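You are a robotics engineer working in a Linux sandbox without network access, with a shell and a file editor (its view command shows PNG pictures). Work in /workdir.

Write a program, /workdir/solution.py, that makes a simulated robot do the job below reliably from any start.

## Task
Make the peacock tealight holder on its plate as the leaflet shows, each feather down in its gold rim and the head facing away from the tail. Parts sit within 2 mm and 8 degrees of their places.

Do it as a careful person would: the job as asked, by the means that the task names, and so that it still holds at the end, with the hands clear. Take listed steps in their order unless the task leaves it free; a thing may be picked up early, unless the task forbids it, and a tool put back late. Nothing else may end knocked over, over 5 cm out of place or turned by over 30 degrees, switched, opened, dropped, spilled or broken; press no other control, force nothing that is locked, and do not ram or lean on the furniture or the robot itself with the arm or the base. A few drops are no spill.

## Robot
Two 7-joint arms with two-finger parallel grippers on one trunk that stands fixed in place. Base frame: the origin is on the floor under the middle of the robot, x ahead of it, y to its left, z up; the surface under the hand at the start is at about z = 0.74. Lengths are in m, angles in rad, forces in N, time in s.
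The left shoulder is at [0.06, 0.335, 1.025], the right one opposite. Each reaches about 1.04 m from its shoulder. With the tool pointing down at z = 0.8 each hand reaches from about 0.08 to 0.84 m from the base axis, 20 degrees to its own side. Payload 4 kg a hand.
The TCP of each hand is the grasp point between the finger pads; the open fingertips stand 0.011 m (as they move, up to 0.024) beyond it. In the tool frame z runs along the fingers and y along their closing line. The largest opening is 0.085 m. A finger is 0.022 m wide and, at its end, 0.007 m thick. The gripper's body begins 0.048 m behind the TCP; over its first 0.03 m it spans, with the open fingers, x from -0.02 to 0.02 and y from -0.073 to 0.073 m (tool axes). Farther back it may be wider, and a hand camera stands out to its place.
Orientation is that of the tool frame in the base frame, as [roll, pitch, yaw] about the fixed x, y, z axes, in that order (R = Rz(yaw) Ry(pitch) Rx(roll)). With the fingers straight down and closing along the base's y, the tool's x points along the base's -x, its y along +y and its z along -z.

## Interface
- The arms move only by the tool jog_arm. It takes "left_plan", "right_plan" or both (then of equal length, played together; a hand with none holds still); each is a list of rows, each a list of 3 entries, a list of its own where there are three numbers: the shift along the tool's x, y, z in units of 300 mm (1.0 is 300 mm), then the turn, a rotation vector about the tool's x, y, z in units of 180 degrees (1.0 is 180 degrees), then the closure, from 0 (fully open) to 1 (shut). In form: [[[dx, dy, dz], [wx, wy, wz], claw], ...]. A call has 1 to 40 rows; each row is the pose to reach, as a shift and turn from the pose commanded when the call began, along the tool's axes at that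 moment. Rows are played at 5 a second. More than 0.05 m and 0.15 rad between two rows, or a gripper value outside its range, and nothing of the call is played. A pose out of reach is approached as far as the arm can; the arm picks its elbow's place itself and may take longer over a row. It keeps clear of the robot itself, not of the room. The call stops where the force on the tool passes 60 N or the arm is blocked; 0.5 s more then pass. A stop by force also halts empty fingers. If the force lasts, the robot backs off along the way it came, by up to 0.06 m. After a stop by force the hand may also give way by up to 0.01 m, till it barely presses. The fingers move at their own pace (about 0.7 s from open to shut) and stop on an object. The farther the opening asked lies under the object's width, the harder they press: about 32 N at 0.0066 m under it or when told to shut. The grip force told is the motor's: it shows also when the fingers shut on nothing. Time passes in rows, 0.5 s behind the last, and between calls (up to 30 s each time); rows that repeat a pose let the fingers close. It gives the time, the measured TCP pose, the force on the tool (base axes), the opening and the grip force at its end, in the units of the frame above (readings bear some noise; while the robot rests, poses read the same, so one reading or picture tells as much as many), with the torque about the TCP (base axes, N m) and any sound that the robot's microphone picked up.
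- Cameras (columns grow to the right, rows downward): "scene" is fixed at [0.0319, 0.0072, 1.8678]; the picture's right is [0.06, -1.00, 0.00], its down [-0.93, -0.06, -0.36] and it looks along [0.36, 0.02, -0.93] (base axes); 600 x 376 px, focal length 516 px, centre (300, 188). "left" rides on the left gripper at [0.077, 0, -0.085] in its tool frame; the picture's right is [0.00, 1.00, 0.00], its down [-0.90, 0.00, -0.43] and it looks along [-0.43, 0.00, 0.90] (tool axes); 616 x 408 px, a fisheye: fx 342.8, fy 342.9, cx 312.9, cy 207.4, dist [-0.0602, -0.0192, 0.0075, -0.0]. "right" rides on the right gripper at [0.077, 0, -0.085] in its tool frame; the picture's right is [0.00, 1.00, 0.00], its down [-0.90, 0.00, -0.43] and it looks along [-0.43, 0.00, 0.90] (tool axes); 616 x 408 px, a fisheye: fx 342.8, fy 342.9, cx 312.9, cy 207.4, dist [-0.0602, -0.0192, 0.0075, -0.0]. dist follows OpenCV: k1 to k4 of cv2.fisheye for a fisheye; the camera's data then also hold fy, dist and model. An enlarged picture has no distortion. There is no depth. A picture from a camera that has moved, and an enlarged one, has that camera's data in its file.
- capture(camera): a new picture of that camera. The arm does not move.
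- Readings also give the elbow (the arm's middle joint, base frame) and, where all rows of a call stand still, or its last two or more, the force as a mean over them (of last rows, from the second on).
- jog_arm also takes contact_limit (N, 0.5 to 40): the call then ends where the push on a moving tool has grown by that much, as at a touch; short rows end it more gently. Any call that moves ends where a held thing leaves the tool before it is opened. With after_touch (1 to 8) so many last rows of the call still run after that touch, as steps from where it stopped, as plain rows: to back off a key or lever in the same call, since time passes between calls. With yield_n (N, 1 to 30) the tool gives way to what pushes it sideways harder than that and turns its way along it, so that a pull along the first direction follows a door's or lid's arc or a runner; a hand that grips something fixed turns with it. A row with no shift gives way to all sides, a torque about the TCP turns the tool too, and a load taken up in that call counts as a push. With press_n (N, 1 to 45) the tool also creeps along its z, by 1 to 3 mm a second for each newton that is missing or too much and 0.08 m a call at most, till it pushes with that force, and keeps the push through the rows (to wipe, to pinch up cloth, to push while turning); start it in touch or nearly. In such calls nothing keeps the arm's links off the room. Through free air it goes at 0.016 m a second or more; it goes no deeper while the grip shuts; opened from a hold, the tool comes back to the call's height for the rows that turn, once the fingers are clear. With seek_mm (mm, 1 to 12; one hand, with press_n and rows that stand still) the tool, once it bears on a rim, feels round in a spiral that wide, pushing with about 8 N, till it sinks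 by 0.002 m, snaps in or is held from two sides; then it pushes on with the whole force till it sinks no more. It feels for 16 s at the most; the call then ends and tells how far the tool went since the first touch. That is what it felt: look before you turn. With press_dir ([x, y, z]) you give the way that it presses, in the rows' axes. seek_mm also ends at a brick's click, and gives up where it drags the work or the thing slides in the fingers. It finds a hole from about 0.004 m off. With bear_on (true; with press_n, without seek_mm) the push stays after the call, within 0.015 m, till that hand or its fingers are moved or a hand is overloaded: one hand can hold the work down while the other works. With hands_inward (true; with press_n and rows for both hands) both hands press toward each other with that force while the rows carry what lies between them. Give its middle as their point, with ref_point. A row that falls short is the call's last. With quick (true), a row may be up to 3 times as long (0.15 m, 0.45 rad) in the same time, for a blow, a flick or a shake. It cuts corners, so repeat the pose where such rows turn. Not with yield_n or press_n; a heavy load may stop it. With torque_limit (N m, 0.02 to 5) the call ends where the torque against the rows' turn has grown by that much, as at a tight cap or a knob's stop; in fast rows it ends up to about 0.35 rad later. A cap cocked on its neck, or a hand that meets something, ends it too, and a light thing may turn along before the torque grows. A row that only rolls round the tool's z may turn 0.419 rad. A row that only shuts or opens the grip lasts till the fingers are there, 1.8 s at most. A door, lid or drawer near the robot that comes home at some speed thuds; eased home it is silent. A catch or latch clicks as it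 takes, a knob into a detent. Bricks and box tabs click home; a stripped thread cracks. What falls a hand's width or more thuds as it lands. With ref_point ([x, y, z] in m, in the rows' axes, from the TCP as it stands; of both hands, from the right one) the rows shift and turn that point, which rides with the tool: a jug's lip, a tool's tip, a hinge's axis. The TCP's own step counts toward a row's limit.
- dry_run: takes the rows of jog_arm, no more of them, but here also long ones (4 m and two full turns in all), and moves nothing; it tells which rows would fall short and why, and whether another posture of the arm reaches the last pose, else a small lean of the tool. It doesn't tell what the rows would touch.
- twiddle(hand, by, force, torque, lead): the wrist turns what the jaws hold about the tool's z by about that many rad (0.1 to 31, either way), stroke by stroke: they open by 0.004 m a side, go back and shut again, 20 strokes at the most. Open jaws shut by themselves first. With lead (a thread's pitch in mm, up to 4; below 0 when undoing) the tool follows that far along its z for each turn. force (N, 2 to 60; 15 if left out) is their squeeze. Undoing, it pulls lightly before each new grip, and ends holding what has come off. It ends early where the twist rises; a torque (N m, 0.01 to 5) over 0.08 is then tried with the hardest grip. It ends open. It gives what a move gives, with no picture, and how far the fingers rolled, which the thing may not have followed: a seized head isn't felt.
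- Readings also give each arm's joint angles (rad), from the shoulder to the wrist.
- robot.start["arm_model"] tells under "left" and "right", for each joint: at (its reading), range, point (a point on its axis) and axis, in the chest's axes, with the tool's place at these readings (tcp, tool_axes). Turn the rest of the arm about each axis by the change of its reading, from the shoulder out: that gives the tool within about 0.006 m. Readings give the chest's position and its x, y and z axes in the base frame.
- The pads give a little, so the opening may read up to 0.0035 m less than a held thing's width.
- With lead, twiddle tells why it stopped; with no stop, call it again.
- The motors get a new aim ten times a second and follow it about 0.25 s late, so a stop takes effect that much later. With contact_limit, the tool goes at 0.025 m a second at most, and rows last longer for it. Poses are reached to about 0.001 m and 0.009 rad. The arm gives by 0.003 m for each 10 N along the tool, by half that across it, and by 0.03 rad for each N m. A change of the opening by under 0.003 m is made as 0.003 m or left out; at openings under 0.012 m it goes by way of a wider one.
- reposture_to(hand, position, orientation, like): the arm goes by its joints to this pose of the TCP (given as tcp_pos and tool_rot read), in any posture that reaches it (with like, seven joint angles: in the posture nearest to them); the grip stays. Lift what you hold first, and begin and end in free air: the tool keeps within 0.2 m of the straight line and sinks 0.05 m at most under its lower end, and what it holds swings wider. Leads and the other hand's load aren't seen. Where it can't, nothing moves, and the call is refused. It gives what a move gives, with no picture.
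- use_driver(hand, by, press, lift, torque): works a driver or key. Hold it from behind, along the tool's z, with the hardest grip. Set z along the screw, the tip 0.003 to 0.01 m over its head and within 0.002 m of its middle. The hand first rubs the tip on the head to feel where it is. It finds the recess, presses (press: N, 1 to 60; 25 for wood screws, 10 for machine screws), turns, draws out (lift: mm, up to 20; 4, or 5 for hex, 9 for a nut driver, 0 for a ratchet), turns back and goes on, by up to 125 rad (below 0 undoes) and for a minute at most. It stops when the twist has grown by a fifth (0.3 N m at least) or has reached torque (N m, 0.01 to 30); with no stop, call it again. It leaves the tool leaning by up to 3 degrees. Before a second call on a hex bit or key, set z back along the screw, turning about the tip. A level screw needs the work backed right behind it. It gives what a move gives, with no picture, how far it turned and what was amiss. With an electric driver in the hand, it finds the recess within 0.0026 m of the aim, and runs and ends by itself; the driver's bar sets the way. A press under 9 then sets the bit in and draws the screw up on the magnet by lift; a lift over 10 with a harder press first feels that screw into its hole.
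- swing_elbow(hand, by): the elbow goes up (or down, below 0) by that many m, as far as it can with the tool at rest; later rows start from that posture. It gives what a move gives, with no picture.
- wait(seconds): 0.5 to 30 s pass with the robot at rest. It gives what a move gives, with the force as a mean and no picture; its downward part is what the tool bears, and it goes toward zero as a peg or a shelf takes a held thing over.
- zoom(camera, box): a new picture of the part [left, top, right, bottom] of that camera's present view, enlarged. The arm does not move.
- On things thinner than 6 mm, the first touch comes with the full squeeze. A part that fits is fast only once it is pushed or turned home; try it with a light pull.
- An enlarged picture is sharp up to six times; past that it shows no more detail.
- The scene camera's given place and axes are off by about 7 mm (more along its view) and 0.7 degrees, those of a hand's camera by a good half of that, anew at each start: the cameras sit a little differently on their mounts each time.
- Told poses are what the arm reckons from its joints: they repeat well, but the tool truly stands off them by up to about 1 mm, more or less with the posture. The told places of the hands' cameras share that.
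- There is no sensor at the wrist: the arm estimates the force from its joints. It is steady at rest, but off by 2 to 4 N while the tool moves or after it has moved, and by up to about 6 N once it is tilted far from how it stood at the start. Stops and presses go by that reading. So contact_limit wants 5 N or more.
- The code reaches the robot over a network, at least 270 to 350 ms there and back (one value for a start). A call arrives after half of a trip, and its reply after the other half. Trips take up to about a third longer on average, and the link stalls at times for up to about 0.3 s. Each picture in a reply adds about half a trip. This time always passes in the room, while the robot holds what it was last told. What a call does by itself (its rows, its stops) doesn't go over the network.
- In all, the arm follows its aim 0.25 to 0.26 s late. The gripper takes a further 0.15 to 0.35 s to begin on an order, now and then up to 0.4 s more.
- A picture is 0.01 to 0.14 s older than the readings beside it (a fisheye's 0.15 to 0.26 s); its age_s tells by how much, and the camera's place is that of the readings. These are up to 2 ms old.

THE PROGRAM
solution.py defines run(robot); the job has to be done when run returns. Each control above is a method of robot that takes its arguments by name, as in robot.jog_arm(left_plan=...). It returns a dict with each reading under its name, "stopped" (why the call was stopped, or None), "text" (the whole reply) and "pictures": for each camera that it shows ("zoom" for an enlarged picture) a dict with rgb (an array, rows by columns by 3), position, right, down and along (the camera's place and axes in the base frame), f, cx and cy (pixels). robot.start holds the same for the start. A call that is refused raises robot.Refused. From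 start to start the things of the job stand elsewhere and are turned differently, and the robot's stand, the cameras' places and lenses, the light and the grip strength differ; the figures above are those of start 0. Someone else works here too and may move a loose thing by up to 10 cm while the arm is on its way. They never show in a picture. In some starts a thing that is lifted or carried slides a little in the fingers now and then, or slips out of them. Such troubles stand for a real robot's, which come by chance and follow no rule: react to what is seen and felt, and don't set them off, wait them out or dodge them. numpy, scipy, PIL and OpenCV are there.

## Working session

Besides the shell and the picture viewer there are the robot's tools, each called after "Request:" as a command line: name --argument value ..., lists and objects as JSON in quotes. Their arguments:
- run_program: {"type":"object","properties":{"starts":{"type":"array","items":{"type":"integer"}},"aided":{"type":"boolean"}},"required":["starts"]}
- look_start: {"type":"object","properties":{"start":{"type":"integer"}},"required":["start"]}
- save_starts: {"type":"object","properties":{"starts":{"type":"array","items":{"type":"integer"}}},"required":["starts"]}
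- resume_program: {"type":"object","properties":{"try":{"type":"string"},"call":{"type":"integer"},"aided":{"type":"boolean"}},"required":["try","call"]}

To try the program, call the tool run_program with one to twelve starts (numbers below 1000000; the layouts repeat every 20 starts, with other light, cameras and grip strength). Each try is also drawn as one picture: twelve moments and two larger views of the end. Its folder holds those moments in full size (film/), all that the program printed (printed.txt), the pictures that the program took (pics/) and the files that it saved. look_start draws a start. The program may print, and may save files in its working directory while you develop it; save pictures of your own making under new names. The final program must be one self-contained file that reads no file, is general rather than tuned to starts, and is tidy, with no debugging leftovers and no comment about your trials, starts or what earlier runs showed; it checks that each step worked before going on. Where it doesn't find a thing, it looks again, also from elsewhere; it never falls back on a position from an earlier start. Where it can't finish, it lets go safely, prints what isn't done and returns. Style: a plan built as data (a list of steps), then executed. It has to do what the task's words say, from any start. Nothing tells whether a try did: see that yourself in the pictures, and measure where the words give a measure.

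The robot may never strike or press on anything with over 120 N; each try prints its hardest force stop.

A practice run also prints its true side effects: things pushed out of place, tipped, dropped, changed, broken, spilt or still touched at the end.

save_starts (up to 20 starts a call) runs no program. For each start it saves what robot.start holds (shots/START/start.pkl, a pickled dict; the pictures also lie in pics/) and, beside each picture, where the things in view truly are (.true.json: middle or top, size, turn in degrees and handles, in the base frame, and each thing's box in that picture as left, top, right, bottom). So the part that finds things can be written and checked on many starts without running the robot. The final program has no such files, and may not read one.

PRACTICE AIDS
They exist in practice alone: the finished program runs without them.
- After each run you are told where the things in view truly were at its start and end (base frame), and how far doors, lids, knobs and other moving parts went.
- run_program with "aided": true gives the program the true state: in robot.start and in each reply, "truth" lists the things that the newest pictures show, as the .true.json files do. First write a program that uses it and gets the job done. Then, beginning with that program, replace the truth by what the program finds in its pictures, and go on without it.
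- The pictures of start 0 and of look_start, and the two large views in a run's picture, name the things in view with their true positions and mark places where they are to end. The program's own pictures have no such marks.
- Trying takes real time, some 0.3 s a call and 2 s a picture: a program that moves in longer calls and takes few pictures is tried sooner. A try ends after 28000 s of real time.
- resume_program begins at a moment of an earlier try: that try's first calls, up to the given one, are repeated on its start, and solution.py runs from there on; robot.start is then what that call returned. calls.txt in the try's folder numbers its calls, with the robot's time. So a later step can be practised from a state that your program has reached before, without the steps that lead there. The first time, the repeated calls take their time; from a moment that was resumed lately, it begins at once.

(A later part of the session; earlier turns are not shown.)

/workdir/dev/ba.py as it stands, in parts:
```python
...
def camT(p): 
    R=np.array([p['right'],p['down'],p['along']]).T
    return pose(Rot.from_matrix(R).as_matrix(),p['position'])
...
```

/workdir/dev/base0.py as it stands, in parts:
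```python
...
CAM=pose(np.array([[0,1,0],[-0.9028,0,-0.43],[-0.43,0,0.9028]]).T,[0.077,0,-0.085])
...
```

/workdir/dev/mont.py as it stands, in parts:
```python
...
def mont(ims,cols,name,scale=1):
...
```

```bash
cd /workdir; cat dev/ba.py dev/geo.py dev/geo3.py dev/pg.py dev/mont.py
```

```text
# bundle adjustment on felt features -> hand-eye correction for the recorded views
import sys; sys.path.insert(0,'/workdir/dev')
from mont import *
from base0 import *
from scipy.optimize import least_squares
def camT(p): 
    R=np.array([p['right'],p['down'],p['along']]).T
    return pose(Rot.from_matrix(R).as_matrix(),p['position'])
def ex(v): return pose(Rot.from_rotvec(v[3:6]).as_matrix(),v[:3])
def proj(T,p,P):
    Q=(P-T[:3,3])@T[:3,:3]
    return Q[...,:2]/Q[...,2:]*p['f']+[p['cx']-.5,p['cy']-.5]
def back(T,p,uv,z):
    d=np.c_[(uv-[p['cx']-.5,p['cy']-.5])/p['f'],np.ones(len(uv))]@T[:3,:3].T
    return T[:3,3]+d*((z-T[2,3])/d[:,2])[:,None]
def rect(T,p,z,x0,x1,y0,y1,res):
    X,Y=np.meshgrid(np.arange(x1,x0,-res),np.arange(y1,y0,-res),indexing='ij')
    uv=proj(T,p,np.dstack([X,Y,np.full_like(X,z)])).astype(np.float32)
    return cv2.remap(p['rgb'],uv[...,0],uv[...,1],cv2.INTER_CUBIC)
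if __name__=='__main__':
    L=pickle.load(open('runs/005_start0/log.pkl','rb'))
    V=[l['pic'] for l in L if l['tag']=='plate']
    im=[rect(camT(p),p,0.765,0.29,0.54,-0.115,0.165,0.0004) for p in V]
    mont([im[1],im[3]],2,'m.png')
from ba import *
from scipy.ndimage import map_coordinates, gaussian_filter
def drop(R,r,d,n=40):
    a=np.arange(n)*2*np.pi/n+0.01
    N=np.c_[np.cos(a),np.sin(a)]
    al=np.arcsin((R-r)/d)
    P=np.where((N[:,0]>np.sin(al))[:,None],N*r+[d,0],N*R)
    t=np.linspace(0.12,0.88,7)[:,None]
    out=[P];on=[N]
    for s in(1,-1):
        m=np.array([np.sin(al),s*np.cos(al)])
        out.append(m*R*(1-t)+(m*r+[d,0])*t); on.append(np.tile(m,(7,1)))
    return np.vstack(out),np.vstack(on)
names='Rl rl dl ringl Rs rs ds rings wall zr Rpo Rpi zp sx sl sw swall zs Rplate zplate'.split()
g0=np.array([13.5,4,21,104.5,9.5,4,13,66.3,1.5,0,25,24,27,-62.3,7.5,5.5,3.7,8.2,125,-3.])*1e-3
def model(g):
    Rl,rl,dl,ringl,Rs,rs,ds,rings,wall,zr,Rpo,Rpi,zp,sx,sl,sw,swall,zs,Rplate,zplate=g
    P=[];N=[]
    for R,r,d,ring,angs in((Rl,rl,dl,ringl,np.arange(-90,91,30)),(Rs,rs,ds,rings,np.arange(-75,76,37.5))):
        p,n=drop(R,r,d)
        for a in np.radians(angs):
            M=rot('z',a+np.pi)[:2,:2]; c=ring*np.array([np.cos(a),np.sin(a)])
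            P+=[np.c_[p@M.T+c,np.zeros(len(p))],np.c_[(p+n*wall)@M.T+c,np.zeros(len(p))]]; N+=[-n@M.T,n@M.T]
    a=np.arange(90)*2*np.pi/90; n=np.c_[np.cos(a),np.sin(a)]
    P+=[np.c_[n*Rpo,np.full(90,zp)]]; N+=[n]
    t=np.linspace(-.8,.8,9)
    for e,sg in((0,-1),(swall,1)):
        for s in(1,-1):
            P.append(np.c_[np.full(9,sx+s*(sl+e)),t*(sw+e),np.full(9,zs)]); N.append(np.tile([s*sg,0],(9,1)))
            P.append(np.c_[sx+t*(sl+e),np.full(9,s*(sw+e)),np.full(9,zs)]); N.append(np.tile([0,s*sg],(9,1)))
    N=np.vstack(N)
    return np.vstack(P),np.c_[N,np.zeros(len(N))]
def edges(F,uv,n,rng):
    t=np.arange(-rng-1,rng+1.01,0.5)
    S=uv[:,None]+n[:,None]*t[:,None]
    v=map_coordinates(F,[S[...,1],S[...,0]],order=1,cval=np.nan)
    d=np.nan_to_num(v[:,:-2]-v[:,2:]); k=d[:,1:-1].argmax(1)+1; i=np.arange(len(uv))
    a,b,c=d[i,k-1],d[i,k],d[i,k+1]
    off=t[k+1]+0.5*np.clip(0.5*(a-c)/np.minimum(a-2*b+c,-1e-9),-1,1)
    return off,b
if __name__=='__main__':
    L=pickle.load(open('runs/005_start0/log.pkl','rb'))
    V=[l['pic'] for l in L if l['tag'] in('plate','post','socket')]
    key=[tuple(np.round(p['position'],3)) for p in V]; tags=[l['tag'] for l in L if l['tag'] in('plate','post','socket')]
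    vid=np.cumsum([t=='plate' for t in tags])-1; nv=vid.max()+1
    F=[gaussian_filter(p['rgb'][...,1].astype(float)-0.6*p['rgb'][...,2],0.7) for p in V]
    Ts=[camT(p) for p in V]
    x=np.r_[0.3945,0.025,0.766,0,0,0,np.zeros(6),g0,np.zeros(6*nv)]
    def un(x): return ex(x[:6]),ex(x[6:12]),x[12:12+len(g0)],x[12+len(g0):].reshape(-1,6)
    for it,(rng,free) in enumerate([(14,0),(10,0),(7,0),(4,1),(3,1),(2,1),(2,1)]):
        W,X,g,dv=un(x); P,N=model(g); Pw=P@W[:3,:3].T+W[:3,3]; Nw=N@W[:3,:3].T
        obs=[]
        for j,p in enumerate(V):
            T=Ts[j]@X@ex(dv[vid[j]])
            view=Pw-T[:3,3]; view/=np.linalg.norm(view,axis=1)[:,None]
            ok=(view*Nw).sum(1)>0.02
            uv=proj(T,p,Pw); tn=proj(T,p,Pw+1e-4*np.cross([0,0,1],Nw))-uv; n=np.c_[tn[:,1],-tn[:,0]]; n/=np.linalg.norm(n,axis=1)[:,None]
            n*=np.sign(((proj(T,p,Pw+1e-4*Nw)-uv)*n).sum(1))[:,None]
            off,s=edges(F[j],uv,n,rng*(1 if tags[j]=='plate' else 2.5))
            ok&=(s>8)&(uv>5).all(1)&(uv<610).all(1)
            obs.append((ok,(uv+n*off[:,None])[ok],n[ok]))
        def res(x):
            W,X,g,dv=un(x); P,N=model(g); Pw=P@W[:3,:3].T+W[:3,3]
            r=[((proj(Ts[j]@X@ex(dv[vid[j]]),p,Pw[o[0]])-o[1])*o[2]).sum(1)/(1 if tags[j]=='plate' else 2) for j,(p,o) in enumerate(zip(V,obs))]
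            return np.concatenate(r+[(dv/[5e-4,5e-4,5e-4,2e-3,2e-3,2e-3]).ravel()*(1 if free else 10),(g-g0)*(100 if free else 1e5)])
        r=least_squares(res,x,loss='soft_l1',f_scale=0.5 if free else 1.5,x_scale='jac',max_nfev=12); x=r.x
        print(it,np.median(np.abs(r.fun)),len(r.fun),np.round(x[:12]*1000,2))
    W,X,g,dv=un(x)
    print(dict(zip(names,np.round(g*1000,2)))); print(np.round(dv*1000,2))
    pickle.dump((W,X,g,dv),open('dev/cal0.pkl','wb'))
from geo import *
import json
S=[('runs/005_start0','right',(0.3945,0.025,0)),('runs/007_start42','right',(0.4955,-0.025,0)),('runs/007_start42','left',(0.4955,-0.025,0)),('runs/007_start63','right',(0.4955,-0.075,0)),('runs/007_start63','left',(0.4955,-0.075,0)),('runs/007_start36','right',(0.5965,-0.176,np.radians(184)))]
out={}
for run,h,w in S:
    L=[l for l in pickle.load(open(run+'/log.pkl','rb')) if l['tag']=='plate' and l['hand']==h]
    V=[l['pic'] for l in L]; nv=len(V)
    F=[gaussian_filter(p['rgb'][...,1].astype(float)-0.6*p['rgb'][...,2],0.7) for p in V]
    Ts=[camT(p) for p in V]
    x=np.r_[w[0],w[1],0.766,0,0,0,np.zeros(6),g0,np.zeros(6*nv)]
    def un(x): return ex(x[:6])@pose(rot('z',w[2])),ex(x[6:12]),x[12:12+len(g0)],x[12+len(g0):].reshape(-1,6)
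    for it,(rng,free) in enumerate([(14,0),(12,0),(10,0),(7,0),(4,0),(4,1),(3,1),(2,1),(2,1)]):
        W,X,g,dv=un(x); P,N=model(g); Pw=P@W[:3,:3].T+W[:3,3]; Nw=N@W[:3,:3].T
        obs=[]
        for j,p in enumerate(V):
            T=Ts[j]@X@ex(dv[j])
            view=Pw-T[:3,3]; view/=np.linalg.norm(view,axis=1)[:,None]
            ok=(view*Nw).sum(1)>0.02
            uv=proj(T,p,Pw); tn=proj(T,p,Pw+1e-4*np.cross([0,0,1],Nw))-uv; n=np.c_[tn[:,1],-tn[:,0]]; n/=np.linalg.norm(n,axis=1)[:,None]
            n*=np.sign(((proj(T,p,Pw+1e-4*Nw)-uv)*n).sum(1))[:,None]
            off,s=edges(F[j],uv,n,rng)
            ok&=(s>8)&(uv>5).all(1)&(uv<610).all(1)
            obs.append((ok,(uv+n*off[:,None])[ok],n[ok]))
        def res(x):
            W,X,g,dv=un(x); P,N=model(g); Pw=P@W[:3,:3].T+W[:3,3]
            r=[((proj(Ts[j]@X@ex(dv[j]),p,Pw[o[0]])-o[1])*o[2]).sum(1) for j,(p,o) in enumerate(zip(V,obs))]
            return np.concatenate(r+[(dv/[5e-4,5e-4,5e-4,2e-3,2e-3,2e-3]).ravel()*(0.3 if free else 3),(g-g0)*(20 if free else 1e5)])
        r=least_squares(res,x,loss='soft_l1',f_scale=0.5 if free else 1.5,x_scale='jac',max_nfev=10); x=r.x
    W,X,g,dv=un(x)
    np.set_printoptions(suppress=True,linewidth=200)
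    print(run,h,round(np.median(np.abs(r.fun)),3),np.round(x[:12]*1000,1),'dv',np.round(dv.std(0)*1000,2))
    print('   ',np.round(g*1000,2))
    out[run,h]=(W,X,g,dv)
print(names)
pickle.dump(out,open('dev/cal.pkl','wb'))
# part geometry from the multi-view close-ups
from geo import *
np.set_printoptions(suppress=True,linewidth=200,precision=2)
W,X,g,dv=pickle.load(open('dev/cal.pkl','rb'))['runs/005_start0','right']
L=[l for l in pickle.load(open('runs/005_start0/log.pkl','rb')) if l['tag'] in('green','teal','side')]+pickle.load(open('runs/006_start0/log.pkl','rb'))
def circ(r,z,n=48,x=0): 
    a=np.arange(n)*2*np.pi/n; return np.c_[x+r*np.cos(a),r*np.sin(a),np.full(n,z)]
def feather(g):
    R,r,d,H,c1,c2=g
    return [np.vstack([circ(a-e,z,48,x) for a,x in((R,0),(r,d)) for e,z in((c1,0),(0,c1),(0,H-c2),(c2,H))])]
def ring(g):
    Ro,Ri,H,c1,c2,c3=g; n=48
    C=np.stack([circ(r,z,n) for r,z in((Ro-c1,0),(Ro,c2),(Ro,H-c2),(Ro-c1,H),(Ri+c3,H),(Ri,H-c3),(Ri,c3),(Ri+c3,0))],1)
    return [np.vstack([C[i],C[(i+1)%n]]) for i in range(n)]
def cyl(g): return [np.vstack([circ(g[0],0,64),circ(g[0],g[1],64)])]
def disc(g): return [circ(g[0],0,64)]
def head(g):
    g=np.reshape(g,(-1,4)); a=np.arange(20)*np.pi/10; C=[]
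    for x,z,r,t in g:
        t=t*100
        C.append(np.c_[x+r*np.cos(a)*np.cos(t),r*np.sin(a),z-r*np.cos(a)*np.sin(t)])
    return [np.vstack(C[i:i+2]) for i in range(len(C)-1)]
def sil(pieces,T,p,step=4):
    out=[];M=np.zeros((616,616),np.uint8);base=0
    for P in pieces:
        uv=proj(T,p,P); h=cv2.convexHull(uv.astype(np.float32),returnPoints=False).ravel()
        cv2.fillConvexPoly(M,np.round(uv[h]*16).astype(np.int32),1,shift=4)
        e=uv[np.roll(h,-1)]-uv[h]; l=np.linalg.norm(e,axis=1); cs=np.r_[0,np.cumsum(l)]
        s=np.arange(step/2,cs[-1],step); k=np.searchsorted(cs,s,'right')-1; f=(s-cs[k])/l[k]
        n=np.c_[e[k,1],-e[k,0]]/l[k,None]; q=uv[h[k]]+e[k]*f[:,None]
        n*=np.sign(((q-uv.mean(0))*n).sum(1))[:,None]
        out.append(np.c_[base+h[k],base+np.roll(h,-1)[k],f,q,n]); base+=len(P)
    o=np.vstack(out); t=np.clip(np.round(o[:,3:5]+2*o[:,5:7]).astype(int),0,615); o=o[M[t[:,1],t[:,0]]==0]
    return o[:,0].astype(int),o[:,1].astype(int),o[:,2:3],o[:,3:5],o[:,5:7]
def like(rgb,kind):
    r,g,b=np.log(gaussian_filter(rgb.astype(float),(1,1,0))+12).transpose(2,0,1)
    return {'green':g-np.maximum(r,b),'teal':np.minimum(g,b)-r,'side':b-r,'head':b-r,'purple':b-g,'gold':g-b,'cup':g-b,'light':b}[kind]*100
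def fit(tag,fn,g0,T0,fixed=1.,kind=None,sel=None):
    V=[l['pic'] for l in L if l['tag']==tag]
    if sel: V=[V[i] for i in sel]
    Ts=[camT(p)@X for p in V]; F=[like(p['rgb'],kind or tag) for p in V]
    G=[gaussian_filter(p['rgb'].astype(float),(.8,.8,0)) for p in V]
    g0=np.array(g0,float).ravel()*1e-3; ng=len(g0); x=np.r_[np.zeros(6),g0,np.zeros(6*len(V))]
    for rng,free in((40,0),(25,0),(15,0),(15,1),(10,1),(6,1),(4,1),(3,2),(2,2)):
        Tp=T0@ex(x[:6]); pcs=fn(x[6:6+ng]); dv=x[6+ng:].reshape(-1,6); obs=[]
        for j,p in enumerate(V):
            i0,i1,f,uv,n=sil(pcs,np.linalg.inv(Tp)@Ts[j]@ex(dv[j]),p)
            off,s=edges(F[j],uv,n,rng)
            if free==2:
                sg=[map_coordinates(G[j][...,c],(uv-3*n)[:,::-1].T,order=1)-map_coordinates(G[j][...,c],(uv+3*n)[:,::-1].T,order=1) for c in range(3)]
                sg=np.array(sg).T; sg/=np.linalg.norm(sg,axis=1)[:,None]+1e-9
                t=np.arange(-rng-1,rng+1.01,.5); S=uv[:,None]+n[:,None]*t[:,None]
                v=sum(map_coordinates(G[j][...,c],[S[...,1],S[...,0]],order=1)*sg[:,c,None] for c in range(3))
                d=v[:,:-2]-v[:,2:]; k=d[:,1:-1].argmax(1)+1; i=np.arange(len(uv)); a,b,c=d[i,k-1],d[i,k],d[i,k+1]
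                off=t[k+1]+0.5*np.clip(0.5*(a-c)/np.minimum(a-2*b+c,-1e-9),-1,1)
            ok=s>2
            obs.append((i0[ok],i1[ok],f[ok],(uv+n*off[:,None])[ok],n[ok]))
        def res(x):
            P=np.vstack(fn(x[6:6+ng])); Tp=np.linalg.inv(T0@ex(x[:6])); dv=x[6+ng:].reshape(-1,6)
            r=[((proj(Tp@Ts[j]@ex(dv[j]),p,P[o[0]]*(1-o[2])+P[o[1]]*o[2])-o[3])*o[4]).sum(1) for j,(p,o) in enumerate(zip(V,obs))]
            return np.concatenate(r+[(dv/[3e-4,3e-4,3e-4,1e-3,1e-3,1e-3]).ravel()*(0.5 if free else 2),(x[6:6+ng]-g0)*(300*np.ravel(fixed) if free else 1e5),x[3:6]*5])
        r=least_squares(res,x,loss='soft_l1',f_scale=0.7 if free else 3,x_scale='jac',max_nfev=8); x=r.x
    Tp=T0@ex(x[:6])
    print(tag,'res %.2f'%np.median(np.abs(r.fun)),'pos',Tp[:3,3]*1000,'rpy',np.degrees(Rot.from_matrix(Tp[:3,:3]).as_euler('xyz')),'\n   g',x[6:6+ng]*1000)
    return Tp,x[6:6+ng],[np.linalg.inv(Tp)@Ts[j]@ex(d) for j,d in enumerate(x[6+ng:].reshape(-1,6))],V
def at(c,yaw,off=0,z=0): return pose(rot('z',np.radians(yaw)),[c[0],c[1],z])@pose(None,[off,0,0])
if __name__=='__main__':
    R={}
    R['green']=fit('green',feather,[8,2.5,13,10.5,1,1],at([.255,.125],180-32,-0.0037,.751))
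    R['teal']=fit('teal',feather,[12,2.5,21,10.5,1,1],at([.459,.187],180-48,-0.0057,.751))
    R['purple']=fit('purple',ring,[30.5,26.5,10,1.5,3,1],at([.254,-.163],0,0,.751))
    R['gold']=fit('gold',ring,[30.5,26.5,10,1.5,3,1],at([.373,-.188],0,0,.751))
    R['cup']=fit('cup',cyl,[22.5,21],pose(rot('y',-0.38),[.235,-.047,.757])@pose(None,[0,0,-.0105]))
    R['light']=fit('light',disc,[19],at([.533,-.16],0,0,.766))
    pickle.dump(R,open('dev/parts.pkl','wb'))
import numpy as np, cv2, pickle, sys
from PIL import Image
def mont(ims,cols,name,scale=1):
    h=max(i.shape[0] for i in ims); w=max(i.shape[1] for i in ims)
    rows=(len(ims)+cols-1)//cols
    M=np.zeros((rows*h,cols*w,3),np.uint8)
    for k,i in enumerate(ims):
        M[k//cols*h:k//cols*h+i.shape[0],k%cols*w:k%cols*w+i.shape[1]]=i
    if scale!=1: M=cv2.resize(M,None,fx=scale,fy=scale,interpolation=cv2.INTER_AREA if scale<1 else cv2.INTER_CUBIC)
    Image.fromarray(M).save('/workdir/pics/'+name)
```

View /workdir/start0/pics/000_scene.png

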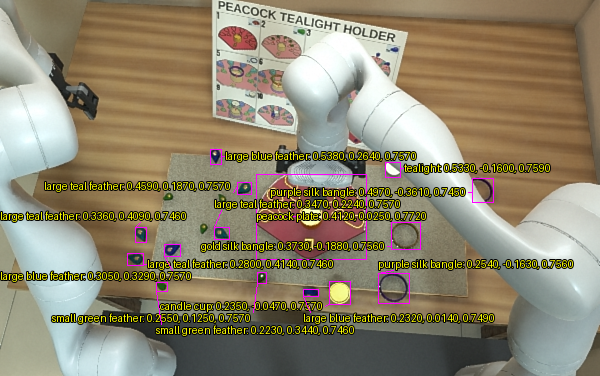

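```bash
cd /workdir; cat dev/pg3.py dev/fing.py; cat solution.py | tail -30; python - <<'E'
import pickle,json
s=pickle.load(open('shots/0/start.pkl','rb'))
print(s.keys())
print({k:(v if k!='rgb' else v.shape) for k,v in s['pictures']['right'].items()})
print(s['arm_model']['right'])
t=json.load(open('shots/0/pics/000_scene.true.json'))
print(json.dumps(t)[:1500])
E
```

```text
from pg import *
Tp,g,Ts,V=pickle.load(open('dev/head.pkl','rb'))
U=at(Tp[:2,3],-88.94,0,.7403); D=np.linalg.inv(U)@Tp
Ts=[D@T for T in Ts]
G=g.reshape(-1,4).copy(); c=np.c_[G[:,0],0*G[:,0],G[:,1]]@D[:3,:3].T+D[:3,3]; G[:,0]=c[:,0];G[:,1]=c[:,2];G[:,3]+=np.radians(3.43)/100
def box(x): return [np.array([[x[0]+a*x[1],b*x[2],z] for a in(-1,1) for b in(-1,1) for z in(x[3],.011)])]
x=np.array([.0005,.0065,.0045,0])
for rng in(5,3,2):
    obs=[]
    for T,p in zip(Ts,V):
        i0,i1,f,uv,n=sil(box(x),T,p,2)
        F=like(p['rgb'],'head'); S=gaussian_filter(p['rgb'].astype(float).sum(2),.8)
        ok=map_coordinates(F,uv[:,::-1].T,order=1)<0
        ok&=map_coordinates(F,(uv-8*n)[:,::-1].T,order=1)<0
        o1,s1=edges(S,uv,n,rng); o2,s2=edges(-S,uv,n,rng); off=np.where(s1>s2,o1,o2); ok&=np.maximum(s1,s2)>12
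        obs.append((i0[ok],i1[ok],f[ok],(uv+n*off[:,None])[ok],n[ok]))
    def res(x):
        P=box(x)[0]
        return np.concatenate([((proj(T,p,P[o[0]]*(1-o[2])+P[o[1]]*o[2])-o[3])*o[4]).sum(1) for T,p,o in zip(Ts,V,obs)])
    r=least_squares(res,x,loss='soft_l1',f_scale=.5,x_scale='jac'); x=r.x
    print(x*1000,np.median(np.abs(r.fun)),len(r.fun))
G[:,0]-=x[0]; G[:,1]-=x[3]
print(np.c_[G[:,:3]*1000,np.degrees(G[:,3]*100)])
# white beads
from itertools import product
cand=[]
for T,p in zip(Ts,V):
    m=((p['rgb'].min(2)>125)&(p['rgb'][...,2]>0.8*p['rgb'][...,0])).astype(np.uint8)
    m=cv2.morphologyEx(m,cv2.MORPH_OPEN,np.ones((5,5)))
    n,lab,st,ce=cv2.connectedComponentsWithStats(m); cand.append(ce[(st[:,4]>80)&(st[:,4]<450)])
for P0 in([-2,0,77.5],[3,0,79],[8,0,77.5],[6,5.5,68],[6,-5.5,68]):
    P=np.array(P0)*1e-3
    for k in range(3):
        def res(P): return np.concatenate([(lambda d:d[np.linalg.norm(d,axis=1).argmin()])(c-proj(T,p,P)) for T,p,c in zip(Ts,V,cand) if len(c)])
        r=least_squares(res,P,loss='cauchy',f_scale=4/(k+1),x_scale=1e-3); P=r.x
    print('bead',(P-[x[0],0,x[3]])*1000,np.median(np.abs(r.fun)))
# fingertip extension against opening
L5=[l for l in pickle.load(open('runs/005_start0/log.pkl','rb')) if l['tag']=='fingers']
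def fingers(q,w):
    xf,dy,zt,xn,yo=q; P=[];N=[];t=np.linspace(0,1,12)[:,None]
    for s in(1,-1):
        y=s*(w/2+dy)
        P+=[[xf,y,zt-.005]*(1-t)+[xf,y,zt-.033]*t,[-.007,y,zt]*(1-t)+[.007,y,zt]*t,[xn,y+s*.002,zt-.0012]*(1-t)+[xn,y+s*.006,zt-.0012]*t]
        N+=[np.tile([0,0,1.],(12,1)),np.tile([1.,0,0],(12,1)),np.tile([0,1.,0],(12,1))]
    return np.vstack(P),np.vstack(N)
def ffit(l,X,q,free):
    p=l['pic']; T=CAM@X; F=gaussian_filter(np.log(p['rgb'].max(2).astype(float)+30),.7)*100; q=np.array(q,float)
    for rng in(8,4,2):
        P,Tn=fingers(q,l['width']); uv=proj(T,p,P); t=proj(T,p,P+1e-4*Tn)-uv; n=np.c_[t[:,1],-t[:,0]]; n/=np.linalg.norm(n,axis=1)[:,None]
        mid=np.vstack([np.tile(proj(T,p,np.array([0,s*(l['width']/2+.004),q[2]-.015])),(36,1)) for s in(1,-1)])
        n*=np.sign(((uv-mid)*n).sum(1))[:,None]
        off,s=edges(-(F if rng>2 else gaussian_filter(p['rgb'].astype(float).mean(2),.7)),uv,n,rng); o=uv+n*off[:,None]
        def res(z):
            qq=q.copy(); qq[free]=z
            return ((proj(T,p,fingers(qq,l['width'])[0])-o)*n).sum(1)
        r=least_squares(res,q[free],loss='soft_l1',f_scale=.3,x_scale=1e-3); q[free]=r.x
    return q*1000,round(np.median(np.abs(r.fun)),2)
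for (run,h),(W,X,g,dv) in pickle.load(open('dev/cal.pkl','rb')).items():
    l=[l for l in pickle.load(open(run+'/log.pkl','rb')) if l['tag']=='fingers' and l['hand']==h][-1]
    print(run,h,l['width'],*ffit(l,X,[-.011,0,.011,.011,.007],[0,1,2,3]))
X=pickle.load(open('dev/cal.pkl','rb'))['runs/005_start0','right'][1]
for l in L5:
    w=l['width']; zt=.011+np.sqrt(.05715**2-(.037-(.0853-w)/2)**2)-np.sqrt(.05715**2-.037**2)
    print(w,round(zt*1000,2),*ffit(l,X,[-.011,0,zt,.011,.007],[1,2]))
from geo import *
cal=pickle.load(open('dev/cal.pkl','rb'))
ims=[]
for (run,h),(W,X,g,dv) in cal.items():
    l=[l for l in pickle.load(open(run+'/log.pkl','rb')) if l['tag']=='fingers' and l['hand']==h][-1]
    p=l['pic']; T=np.linalg.inv(l['tcp'])@camT(p)@X
    im=cv2.resize(p['rgb'],None,fx=2,fy=2,interpolation=cv2.INTER_CUBIC)
    im=(255*(im/255.)**0.7).astype(np.uint8)
    for s in(1,-1):
        for y in(0.04265,0.04965):
            Q=np.array([[0.011,s*y,-0.0265],[0.011,s*y,0.011],[-0.011,s*y,0.011],[-0.011,s*y,-0.0265]])
            uv=proj(T,p,Q)*2+0.5
            cv2.polylines(im,[np.round(uv*16).astype(np.int32)],True,(0,255,0),1,cv2.LINE_AA,4)
    ims.append(np.hstack([im[400:900,60:420],im[400:900,820:1180]]))
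    print(run,h,np.round(T[:3,3]*1000,1))
mont(ims[:4],2,'m.png')
        q=(q+np.pi)%(2*np.pi)-np.pi
        return q,np.linalg.norm(e)
def hop(s,h,T):
    k=Kin(s.robot.start,h)
    best=None
    for q3 in (0,0.3,-0.3,0.6,-0.6):
        q,e=k.ik(T,q3)
        m=np.minimum(q-k.lim[:,0],k.lim[:,1]-q).min()
        if e<1e-3 and m>0.1: best=q;break
    if best is None: print('no ik',q,e); return False
    t0=s.r['time']
    try:
        s.r=s.robot.reposture_to(hand=h,position=list(T[:3,3]),orientation=list(Rot.from_matrix(T[:3,:3]).as_euler('xyz')),like=list(best))
    except s.robot.Refused as ex:
        print('refused',ex); return False
    E=np.linalg.inv(T)@s.tcp(h)
    print('hop',np.round(T[:3,3],3),'err',np.round(E[:3,3]*1000,1),np.round(Rot.from_matrix(E[:3,:3]).as_rotvec(),3),s.r['stopped'],'dq',np.round(np.array(s.r[h+'_joint angles'])-best,2),np.round(best,2),round(s.r['time']-t0,1))
    return True
def run(robot):
    s=R(robot); h='right'
    hop(s,h,down([0.42,0.025,0.84],-0.5))
    cmd=np.zeros(3)
    for d in [(0,0,0)]+[(0.3,0,0)]*4+[(-0.3,0,0)]*5+[(0,0.3,0)]*4+[(0,-0.3,0)]*5+[(0,0,10),(0,0,0),(0,0,2),(0,0,2),(0,0,-4),(0,0,4),(0,0,-20),(0,0,20)]:
        cmd+=d
        s.r=robot.jog_arm(right_plan=[[list(np.array(d)/300),[0,0,0],0]])
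        s.shot(h,[150,0,470,212],'step'); s.log[-1]['cmd']=cmd.copy()
    r=robot.zoom(camera=h,box=[150,0,470,212]); s.log[-1]['keys']=list(r.keys())
    r=robot.capture(camera=h); s.log[-1]['keys2']=list(r.keys())
    r=robot.dry_run(right_plan=[[[0,0,0],[0,0.3,0],0],[[-2,0,0],[0,0,0],0]]); s.log[-1]['dry']=r
    s.save()
dict_keys(['stopped', 'text', 'time', 'left_tcp_pos', 'left_tool_rot', 'left_wrist_force', 'left_ft_torque', 'left_gripper_width', 'left_gripper_force', 'left_joint angles', 'left_elbow', 'right_tcp_pos', 'right_tool_rot', 'right_wrist_force', 'right_ft_torque', 'right_gripper_width', 'right_gripper_force', 'right_joint angles', 'right_elbow', 'chest position', 'chest axes', 'pictures', 'arm_model'])
{'position': array([0.2999, 0.0069, 1.1397]), 'right': array([-7.0e-04,  1.0e+00,  1.6e-03]), 'down': array([ 0.9027, -0.    ,  0.4304]), 'along': array([ 0.4304,  0.0017, -0.9027]), 'f': 342.8, 'cx': 312.9, 'cy': 207.4, 'fy': 342.9, 'dist': array([-0.0602, -0.0192,  0.0075, -0.    ]), 'model': 'fisheye', 'age_s': 0.233, 'rgb': (408, 616, 3)}
{'at': [0.80844, 0.37088, -0.00977, 1.36886, 0.00244, 1.40045, 2.32321], 'range': [[-3.05433, 3.05433], [-2.19911, 2.19911], [-3.05433, 3.05433], [0.03491, 2.53073], [-3.05433, 3.05433], [-2.04204, 2.04204], [-3.05433, 3.05433]], 'point': [[0.06, -0.33, -0.1284], [0.0639, -0.3337, 0.0], [0.1212, -0.283, 0.1961], [0.1692, -0.2235, 0.3922], [0.305, -0.0692, 0.3572], [0.3762, 0.0072, 0.3394], [0.3761, 0.0076, 0.1719]], 'axis': [[0.0, 0.0, 1.0], [-0.7232, 0.6906, 0.0], [-0.2503, -0.2621, -0.932], [-0.7295, 0.684, 0.0035], [-0.6739, -0.7195, 0.168], [-0.7297, 0.6837, 0.0011], [-0.0002, -0.0019, 1.0]], 'slides': [False, False, False, False, False, False, False], 'tcp': [0.3761, 0.0079, 0.0299], 'tool_axes': [[-1.0, 0.0005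, -0.0002], [0.0005, 1.0, 0.0019], [0.0002, 0.0019, -1.0]]}
{"time_s": 0.0, "things": [{"name": "peacock plate", "centre": [0.412, 0.025, 0.772], "size": [0.25, 0.215, 0.042], "yaw": -90.0, "tilt": 0, "foot_top_z": [0.751, 0.793], "box": [256, 174, 366, 259]}, {"name": "purple silk bangle", "centre": [0.254, -0.163, 0.756], "size": [0.063, 0.063, 0.01], "yaw": 89.0, "tilt": 0, "foot_top_z": [0.751, 0.761], "box": [378, 273, 409, 303]}, {"name": "gold silk bangle", "centre": [0.373, -0.188, 0.756], "size": [0.063, 0.063, 0.01], "yaw": -2.0, "tilt": 0, "foot_top_z": [0.751, 0.761], "box": [391, 222, 420, 249]}, {"name": "purple silk bangle", "centre": [0.497, -0.361, 0.745], "size": [0.063, 0.063, 0.01], "yaw": -144.0, "tilt": 0, "foot_top_z": [0.74, 0.75], "box": [472, 178, 493, 202]}, {"name": "candle cup", "centre": [0.235, -0.047, 0.757], "size": [0.045, 0.045, 0.021], "yaw": -100.0, "tilt": 22, "foot_top_z": [0.738, 0.777], "box": [329, 281, 350, 304]}, {"name": "tealight", "centre": [0.533, -0.16, 0.759], "size": [0.038, 0.038, 0.016], "yaw": -172.0, "tilt": 0, "foot_top_z": [0.751, 0.767], "box": [385, 162, 400, 177]}, {"name": "peacock head", "centre": [0.405, -0.365, 0.78], "size": [0.023, 0.028, 0.081], "yaw": 1.0, "tilt": 0, "foot_top_z": [0.74, 0.821]}, {"name": "large teal feather", "centre": [0.459, 0.187, 0.757], "size": [0.035, 0.024, 0.012], "yaw": -48.0, "tilt": 0, "foot_top_z": [0.751, 0.763], "box": [237, 182, 251, 194]}, {"name": "large blue feather", "centre": [0.538, 0.264, 0.757], "size": [0.035, 0.024, 0.012], "
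```

```bash
cd /workdir; python - <<'E'
import sys; sys.path.insert(0,'dev')
from mont import *
import collections
for r in ['005_start0','006_start0','007_start42','007_start21','007_start63','007_start36']:
    L=pickle.load(open(f'runs/{r}/log.pkl','rb'))
    print(r,collections.Counter((l['tag'],l['hand']) for l in L))
L=pickle.load(open('runs/005_start0/log.pkl','rb'))+pickle.load(open('runs/006_start0/log.pkl','rb'))
ims=[]
for t in ['plate','green','teal','side','cup','purple','gold','light','head']:
    l=[l for l in L if l['tag']==t][0]; ims.append(l['pic']['rgb']); print(t,l['pic']['f'],l['box'],np.round(l['pic']['position'],3))
mont(ims,3,'m.png',0.6)
E
```

```text
005_start0 Counter({('plate', 'right'): 12, ('head', 'right'): 8, ('fingers', 'right'): 6, ('post', 'right'): 4, ('socket', 'right'): 4, ('green', 'right'): 4, ('teal', 'right'): 4, ('side', 'right'): 4, ('cup', 'right'): 4, ('purple', 'right'): 4, ('gold', 'right'): 4, ('light', 'right'): 4})
006_start0 Counter({('head', 'right'): 9, ('cup', 'right'): 4, ('purple', 'right'): 4, ('gold', 'right'): 4, ('light', 'right'): 4})
007_start42 Counter({('plate', 'right'): 8, ('plate', 'left'): 7, ('survey', 'right'): 1, ('fingers', 'right'): 1, ('survey', 'left'): 1, ('fingers', 'left'): 1})
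007_start21 Counter({('plate', 'right'): 8, ('plate', 'left'): 6, ('survey', 'right'): 1, ('fingers', 'right'): 1, ('survey', 'left'): 1, ('fingers', 'left'): 1})
007_start63 Counter({('plate', 'right'): 8, ('plate', 'left'): 6, ('survey', 'right'): 1, ('fingers', 'right'): 1, ('survey', 'left'): 1, ('fingers', 'left'): 1})
007_start36 Counter({('plate', 'right'): 8, ('plate', 'left'): 2, ('survey', 'right'): 1, ('fingers', 'right'): 1, ('survey', 'left'): 1, ('fingers', 'left'): 1})
plate 477.3 [140, 30, 483, 374] [0.297 0.024 0.997]
green 2297.9 [271, 159, 357, 244] [0.176 0.148 0.94 ]
teal 2009.9 [262, 151, 365, 253] [0.38  0.211 0.939]
side 2012.8 [260, 152, 363, 255] [0.152 0.038 0.929]
cup 1620.2 [220, 158, 345, 282] [0.17  0.032 0.951]
purple 1292.2 [194, 159, 345, 310] [ 0.183 -0.073  0.951]
gold 1411.2 [300, 192, 435, 327] [ 0.26  -0.096  0.963]
light 1476.2 [440, 160, 537, 258] [ 0.372 -0.086  0.977]
head 1691.8 [200, 364, 299, 408] [ 0.54  -0.07   0.979]
```

View /workdir/pics/m.png

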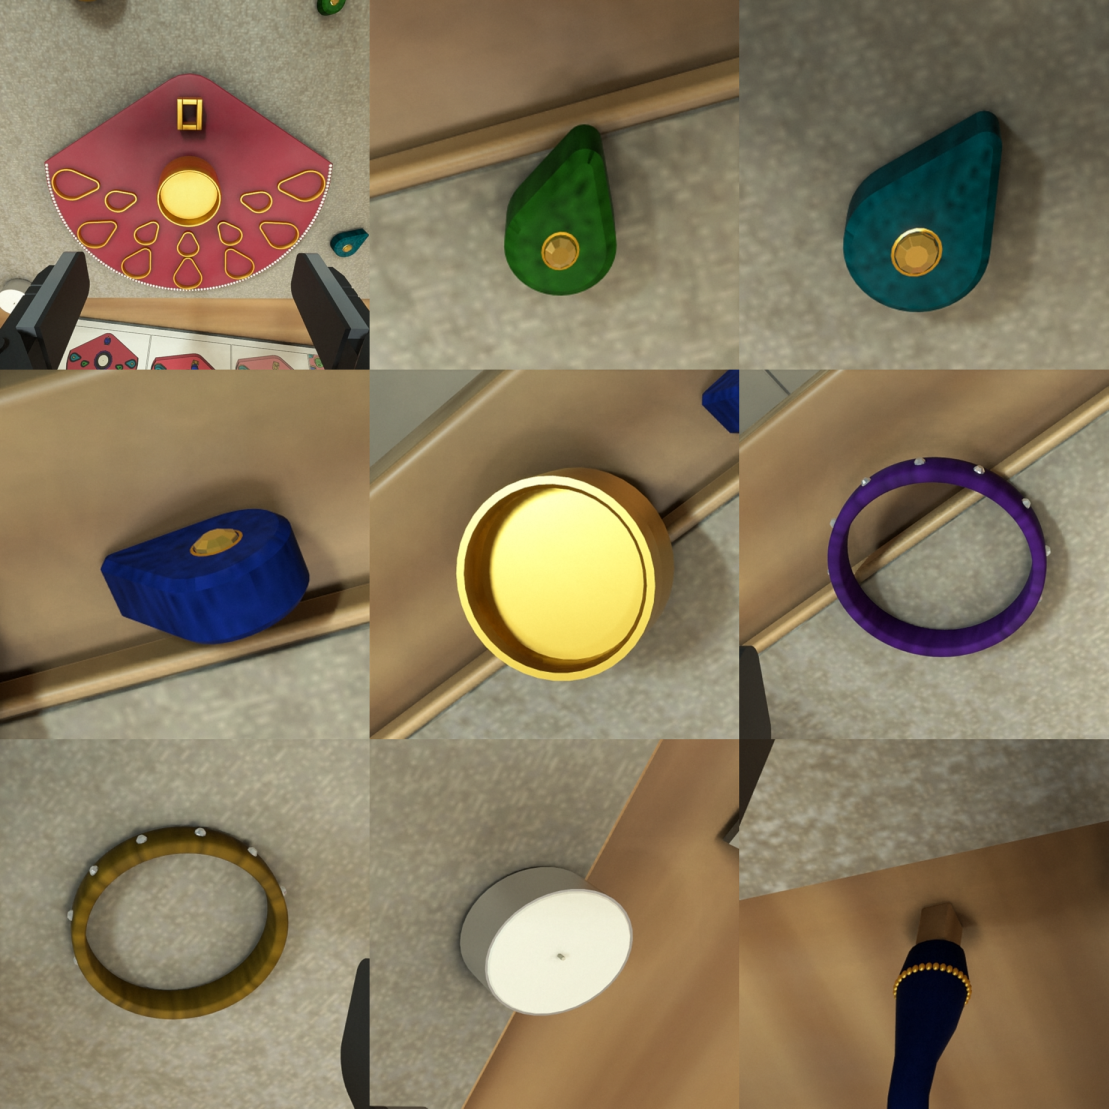

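```bash
cd /workdir; python - <<'E'
import sys; sys.path.insert(0,'dev')
from mont import *
import json,glob
ims=[]
for k in range(20):
    s=pickle.load(open(f'shots/{k}/start.pkl','rb'))
    ims.append(s['pictures']['scene']['rgb'])
    th={}
    for c in ['scene','left','right']:
        for t in json.load(open(f'shots/{k}/pics/000_{c}.true.json'))['things']: th[(t['name'],tuple(t['centre']))]=t
    T=[t for t in th.values() if 'plate' not in t['name']]
    P=np.array([t['centre'][:2] for t in T]); r=np.array([max(t['size'][:2])/2 for t in T])
    D=np.linalg.norm(P[:,None]-P,axis=2)-r-r[:,None]+np.eye(len(P))*9
    i,j=np.unravel_index(D.argmin(),D.shape)
    h=[n for n,t in enumerate(T) if 'head' in t['name']]
    pl=[t for t in th.values() if 'plate' in t['name']][0]
    print(k,len(T),pl['centre'][:2],'gap %.0f'%(D.min()*1000),T[i]['name'][:12],T[j]['name'][:12],'head gap',[round(D[n].min()*1000) for n in h],'x',P[:,0].min(),P[:,0].max(),'y',P[:,1].min(),P[:,1].max(),np.round(s['left_tcp_pos'],2),np.round(s['right_tcp_pos'],2))
mont([ims[i] for i in (1,2,5,8,11,13,16,19)],4,'m.png',0.6)
E
```

```text
0 15 [0.412, 0.025] gap 21 candle cup large blue f head gap [47] x 0.223 0.538 y -0.365 0.414 [0.51 0.51 0.99] [0.38 0.01 1.05]
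1 15 [0.413, -0.175] gap 34 large teal f large blue f head gap [54] x 0.242 0.58 y -0.538 0.222 [0.45 0.11 1.06] [ 0.44 -0.31  1.06]
2 15 [0.513, -0.025] gap 22 candle cup tealight head gap [48] x 0.336 0.673 y -0.388 0.369 [0.44 0.31 1.09] [ 0.44 -0.14  1.06]
3 15 [0.513, -0.075] gap 30 purple silk  candle cup head gap [61] x 0.322 0.652 y -0.459 0.319 [0.46 0.29 1.06] [ 0.53 -0.14  1.02]
4 15 [0.463, -0.075] gap 19 large teal f large blue f head gap [59] x 0.285 0.668 y -0.471 0.289 [0.48 0.26 1.01] [ 0.51 -0.18  1.  ]
5 15 [0.513, -0.125] gap 25 purple silk  peacock head head gap [25] x 0.341 0.734 y -0.455 0.272 [0.44 0.14 1.08] [ 0.47 -0.27  1.07]
6 15 [0.513, 0.025] gap 21 small green  large blue f head gap [64] x 0.343 0.747 y -0.301 0.409 [0.46 0.28 1.09] [ 0.45 -0.08  1.09]
7 15 [0.513, -0.025] gap 19 large blue f large teal f head gap [58] x 0.332 0.638 y -0.388 0.32 [0.49 0.23 1.06] [ 0.5  -0.21  1.03]
8 15 [0.513, -0.125] gap 18 large teal f small green  head gap [37] x 0.339 0.68 y -0.484 0.269 [0.44 0.15 1.08] [ 0.52 -0.17  1.04]
9 15 [0.462, 0.025] gap 26 small green  large blue f head gap [74] x 0.291 0.65 y -0.322 0.404 [0.5  0.49 1.  ] [ 0.38 -0.01  1.  ]
10 15 [0.513, -0.025] gap 28 purple silk  candle cup head gap [54] x 0.351 0.737 y -0.387 0.337 [0.48 0.38 1.05] [ 0.45 -0.09  1.03]
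11 15 [0.463, -0.075] gap 34 candle cup gold silk ba head gap [99] x 0.272 0.641 y -0.469 0.314 [0.47 0.27 1.  ] [ 0.5  -0.21  1.05]
12 15 [0.413, -0.175] gap 25 large teal f large blue f head gap [66] x 0.231 0.585 y -0.571 0.222 [0.53 0.12 0.99] [ 0.52 -0.39  1.02]
13 15 [0.463, -0.075] gap 15 large teal f large blue f head gap [35] x 0.291 0.601 y -0.432 0.323 [0.53 0.13 1.  ] [ 0.47 -0.27  1.04]
14 15 [0.513, -0.125] gap 26 large teal f large blue f head gap [37] x 0.336 0.659 y -0.494 0.276 [0.53 0.12 1.01] [ 0.49 -0.24  1.07]
15 15 [0.413, -0.175] gap 22 large teal f large teal f head gap [26] x 0.234 0.582 y -0.508 0.215 [0.38 0.02 1.04] [ 0.51 -0.47  1.02]
16 15 [0.579, -0.177] gap 12 large blue f small green  head gap [52] x 0.396 0.787 y -0.567 0.227 [0.44 0.12 1.04] [ 0.48 -0.25  1.08]
17 15 [0.463, -0.125] gap 14 large blue f large teal f head gap [52] x 0.306 0.635 y -0.498 0.269 [0.44 0.12 1.05] [ 0.45 -0.31  1.1 ]
18 15 [0.463, -0.075] gap 29 large teal f large blue f head gap [38] x 0.286 0.603 y -0.458 0.321 [0.53 0.24 1.  ] [ 0.44 -0.12  1.08]
19 15 [0.513, -0.125] gap 33 purple silk  gold silk ba head gap [52] x 0.361 0.726 y -0.494 0.238 [0.44 0.13 1.09] [ 0.47 -0.28  1.05]
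```

View /workdir/pics/m.png

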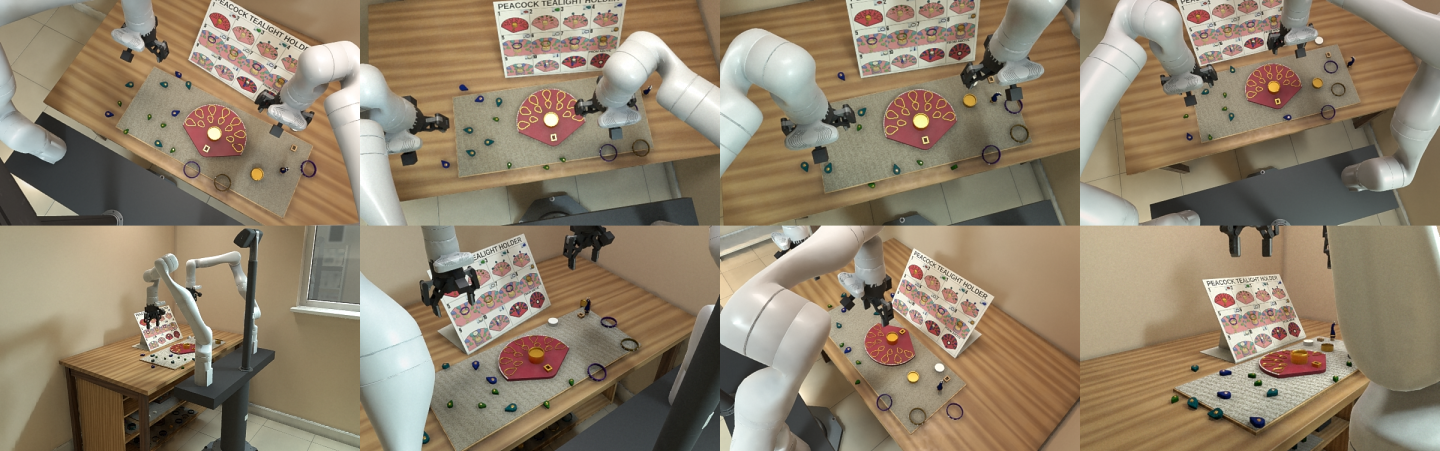

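```bash
cd /workdir; python - <<'E'
import sys; sys.path.insert(0,'dev')
from ba import *
np.set_printoptions(suppress=True,precision=5,linewidth=200)
A=[]
for r in ['005_start0','007_start42','007_start63','007_start21']:
    L=pickle.load(open(f'runs/{r}/log.pkl','rb'))
    for h in ('left','right'):
        M=[np.linalg.inv(l['tcp'])@camT(l['pic']) for l in L if l['hand']==h]
        if M:
            v=np.array([np.r_[T[:3,3],Rot.from_matrix(CAM[:3,:3].T@T[:3,:3]).as_rotvec()] for T in M])
            print(r,h,v.mean(0),v.std(0))
L=pickle.load(open('runs/008_start0/log.pkl','rb'))
T0=camT(L[0]['pic'])
for l in L: print(l['cmd'],np.round((T0[:3,:3]@np.zeros(3)+camT(l['pic'])[:3,3]-T0[:3,3])@L[0]['tcp'][:3,:3]*1000,2),end=' | ')
print(L[-1]['dry']['text'][:600])
E
cat runs/008_start0/calls.txt | head -5
```

```text
005_start0 right [ 0.0764   0.00011 -0.0849  -0.0007   0.00017 -0.00108] [0.00064 0.00074 0.00043 0.00118 0.00109 0.00135]
007_start42 left [ 0.07655  0.00014 -0.08418 -0.      -0.00028 -0.00016] [0.00043 0.00046 0.00015 0.00098 0.00067 0.00099]
007_start42 right [ 0.07666 -0.00044 -0.08472 -0.0005   0.00008  0.00018] [0.00061 0.00063 0.00023 0.00119 0.00076 0.00057]
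007_start63 left [ 0.07706  0.00027 -0.08383 -0.00044  0.00055 -0.00149] [0.00065 0.00052 0.00026 0.00078 0.00158 0.00219]
007_start63 right [ 0.07636  0.00039 -0.0848  -0.00015 -0.00079 -0.00123] [0.0007  0.00073 0.00028 0.00077 0.00102 0.00071]
007_start21 left [ 0.07689 -0.0003  -0.08389 -0.00069  0.00067 -0.00029] [0.00066 0.00076 0.00035 0.00189 0.00174 0.00124]
007_start21 right [ 0.07743  0.00009 -0.08493  0.00029  0.0003  -0.00111] [0.00081 0.00073 0.00026 0.00154 0.00176 0.00081]
[0. 0. 0.] [0. 0. 0.] | [0.3 0.  0. ] [-0.   0.   0.1] | [0.6 0.  0. ] [-0.   0.   0.1] | [0.9 0.  0. ] [ 0.97 -0.52  0.1 ] | [1.2 0.  0. ] [ 0.97 -0.52  0.2 ] | [0.9 0.  0. ] [ 0.97 -0.52  0.2 ] | [0.6 0.  0. ] [ 0.09 -0.05  0.3 ] | [0.3 0.  0. ] [ 0.09 -0.05  0.3 ] | [-0.  0.  0.] [ 0.18 -0.09  0.3 ] | [-0.3  0.   0. ] [-0.47 -0.65  0.3 ] | [-0.3  0.3  0. ] [-0.54 -0.16  0.1 ] | [-0.3  0.6  0. ] [-0.49 -0.07  0.1 ] | [-0.3  0.9  0. ] [-0.49 -0.07  0.1 ] | [-0.3  1.2  0. ] [-0.19  0.9   0.2 ] | [-0.3  0.9  0. ] [-0.19  0.9   0.1 ] | [-0.3  0.6  0. ] [-0.49  0.15 -0.  ] | [-0.3  0.3  0. ] [-0.49  0.15  0.1 ] | [-0.3 -0.   0. ] [-0.49  0.15  0.1 ] | [-0.3 -0.3  0. ] [-0.49  0.15  0.1 ] | [-0.3 -0.3 10. ] [ 0.05 -0.68 10.  ] | [-0.3 -0.3 10. ] [-0.04 -0.63  9.9 ] | [-0.3 -0.3 12. ] [ 0.05 -0.45 12.1 ] | [-0.3 -0.3 14. ] [-0.   -0.53 14.  ] | [-0.3 -0.3 10. ] [-0.94 -0.6  10.  ] | [-0.3 -0.3 14. ] [-0.72 -0.6  14.  ] | [-0.3 -0.3 -6. ] [-0.98 -1.42 -5.6 ] | [-0.3 -0.3 14. ] [-0.32 -0.7  14.1 ] | right hand would fall short: row 2 (row 2: joint 4, 6 at its end (1 is at the shoulder); short by 0.359 m and 0.576 rad; no clear posture reaches the last pose from here)
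1 2.4 s reposture_to
2 3.4 s jog_arm
3 3.8 s zoom
4 5.0 s jog_arm
5 5.3 s zoom
```

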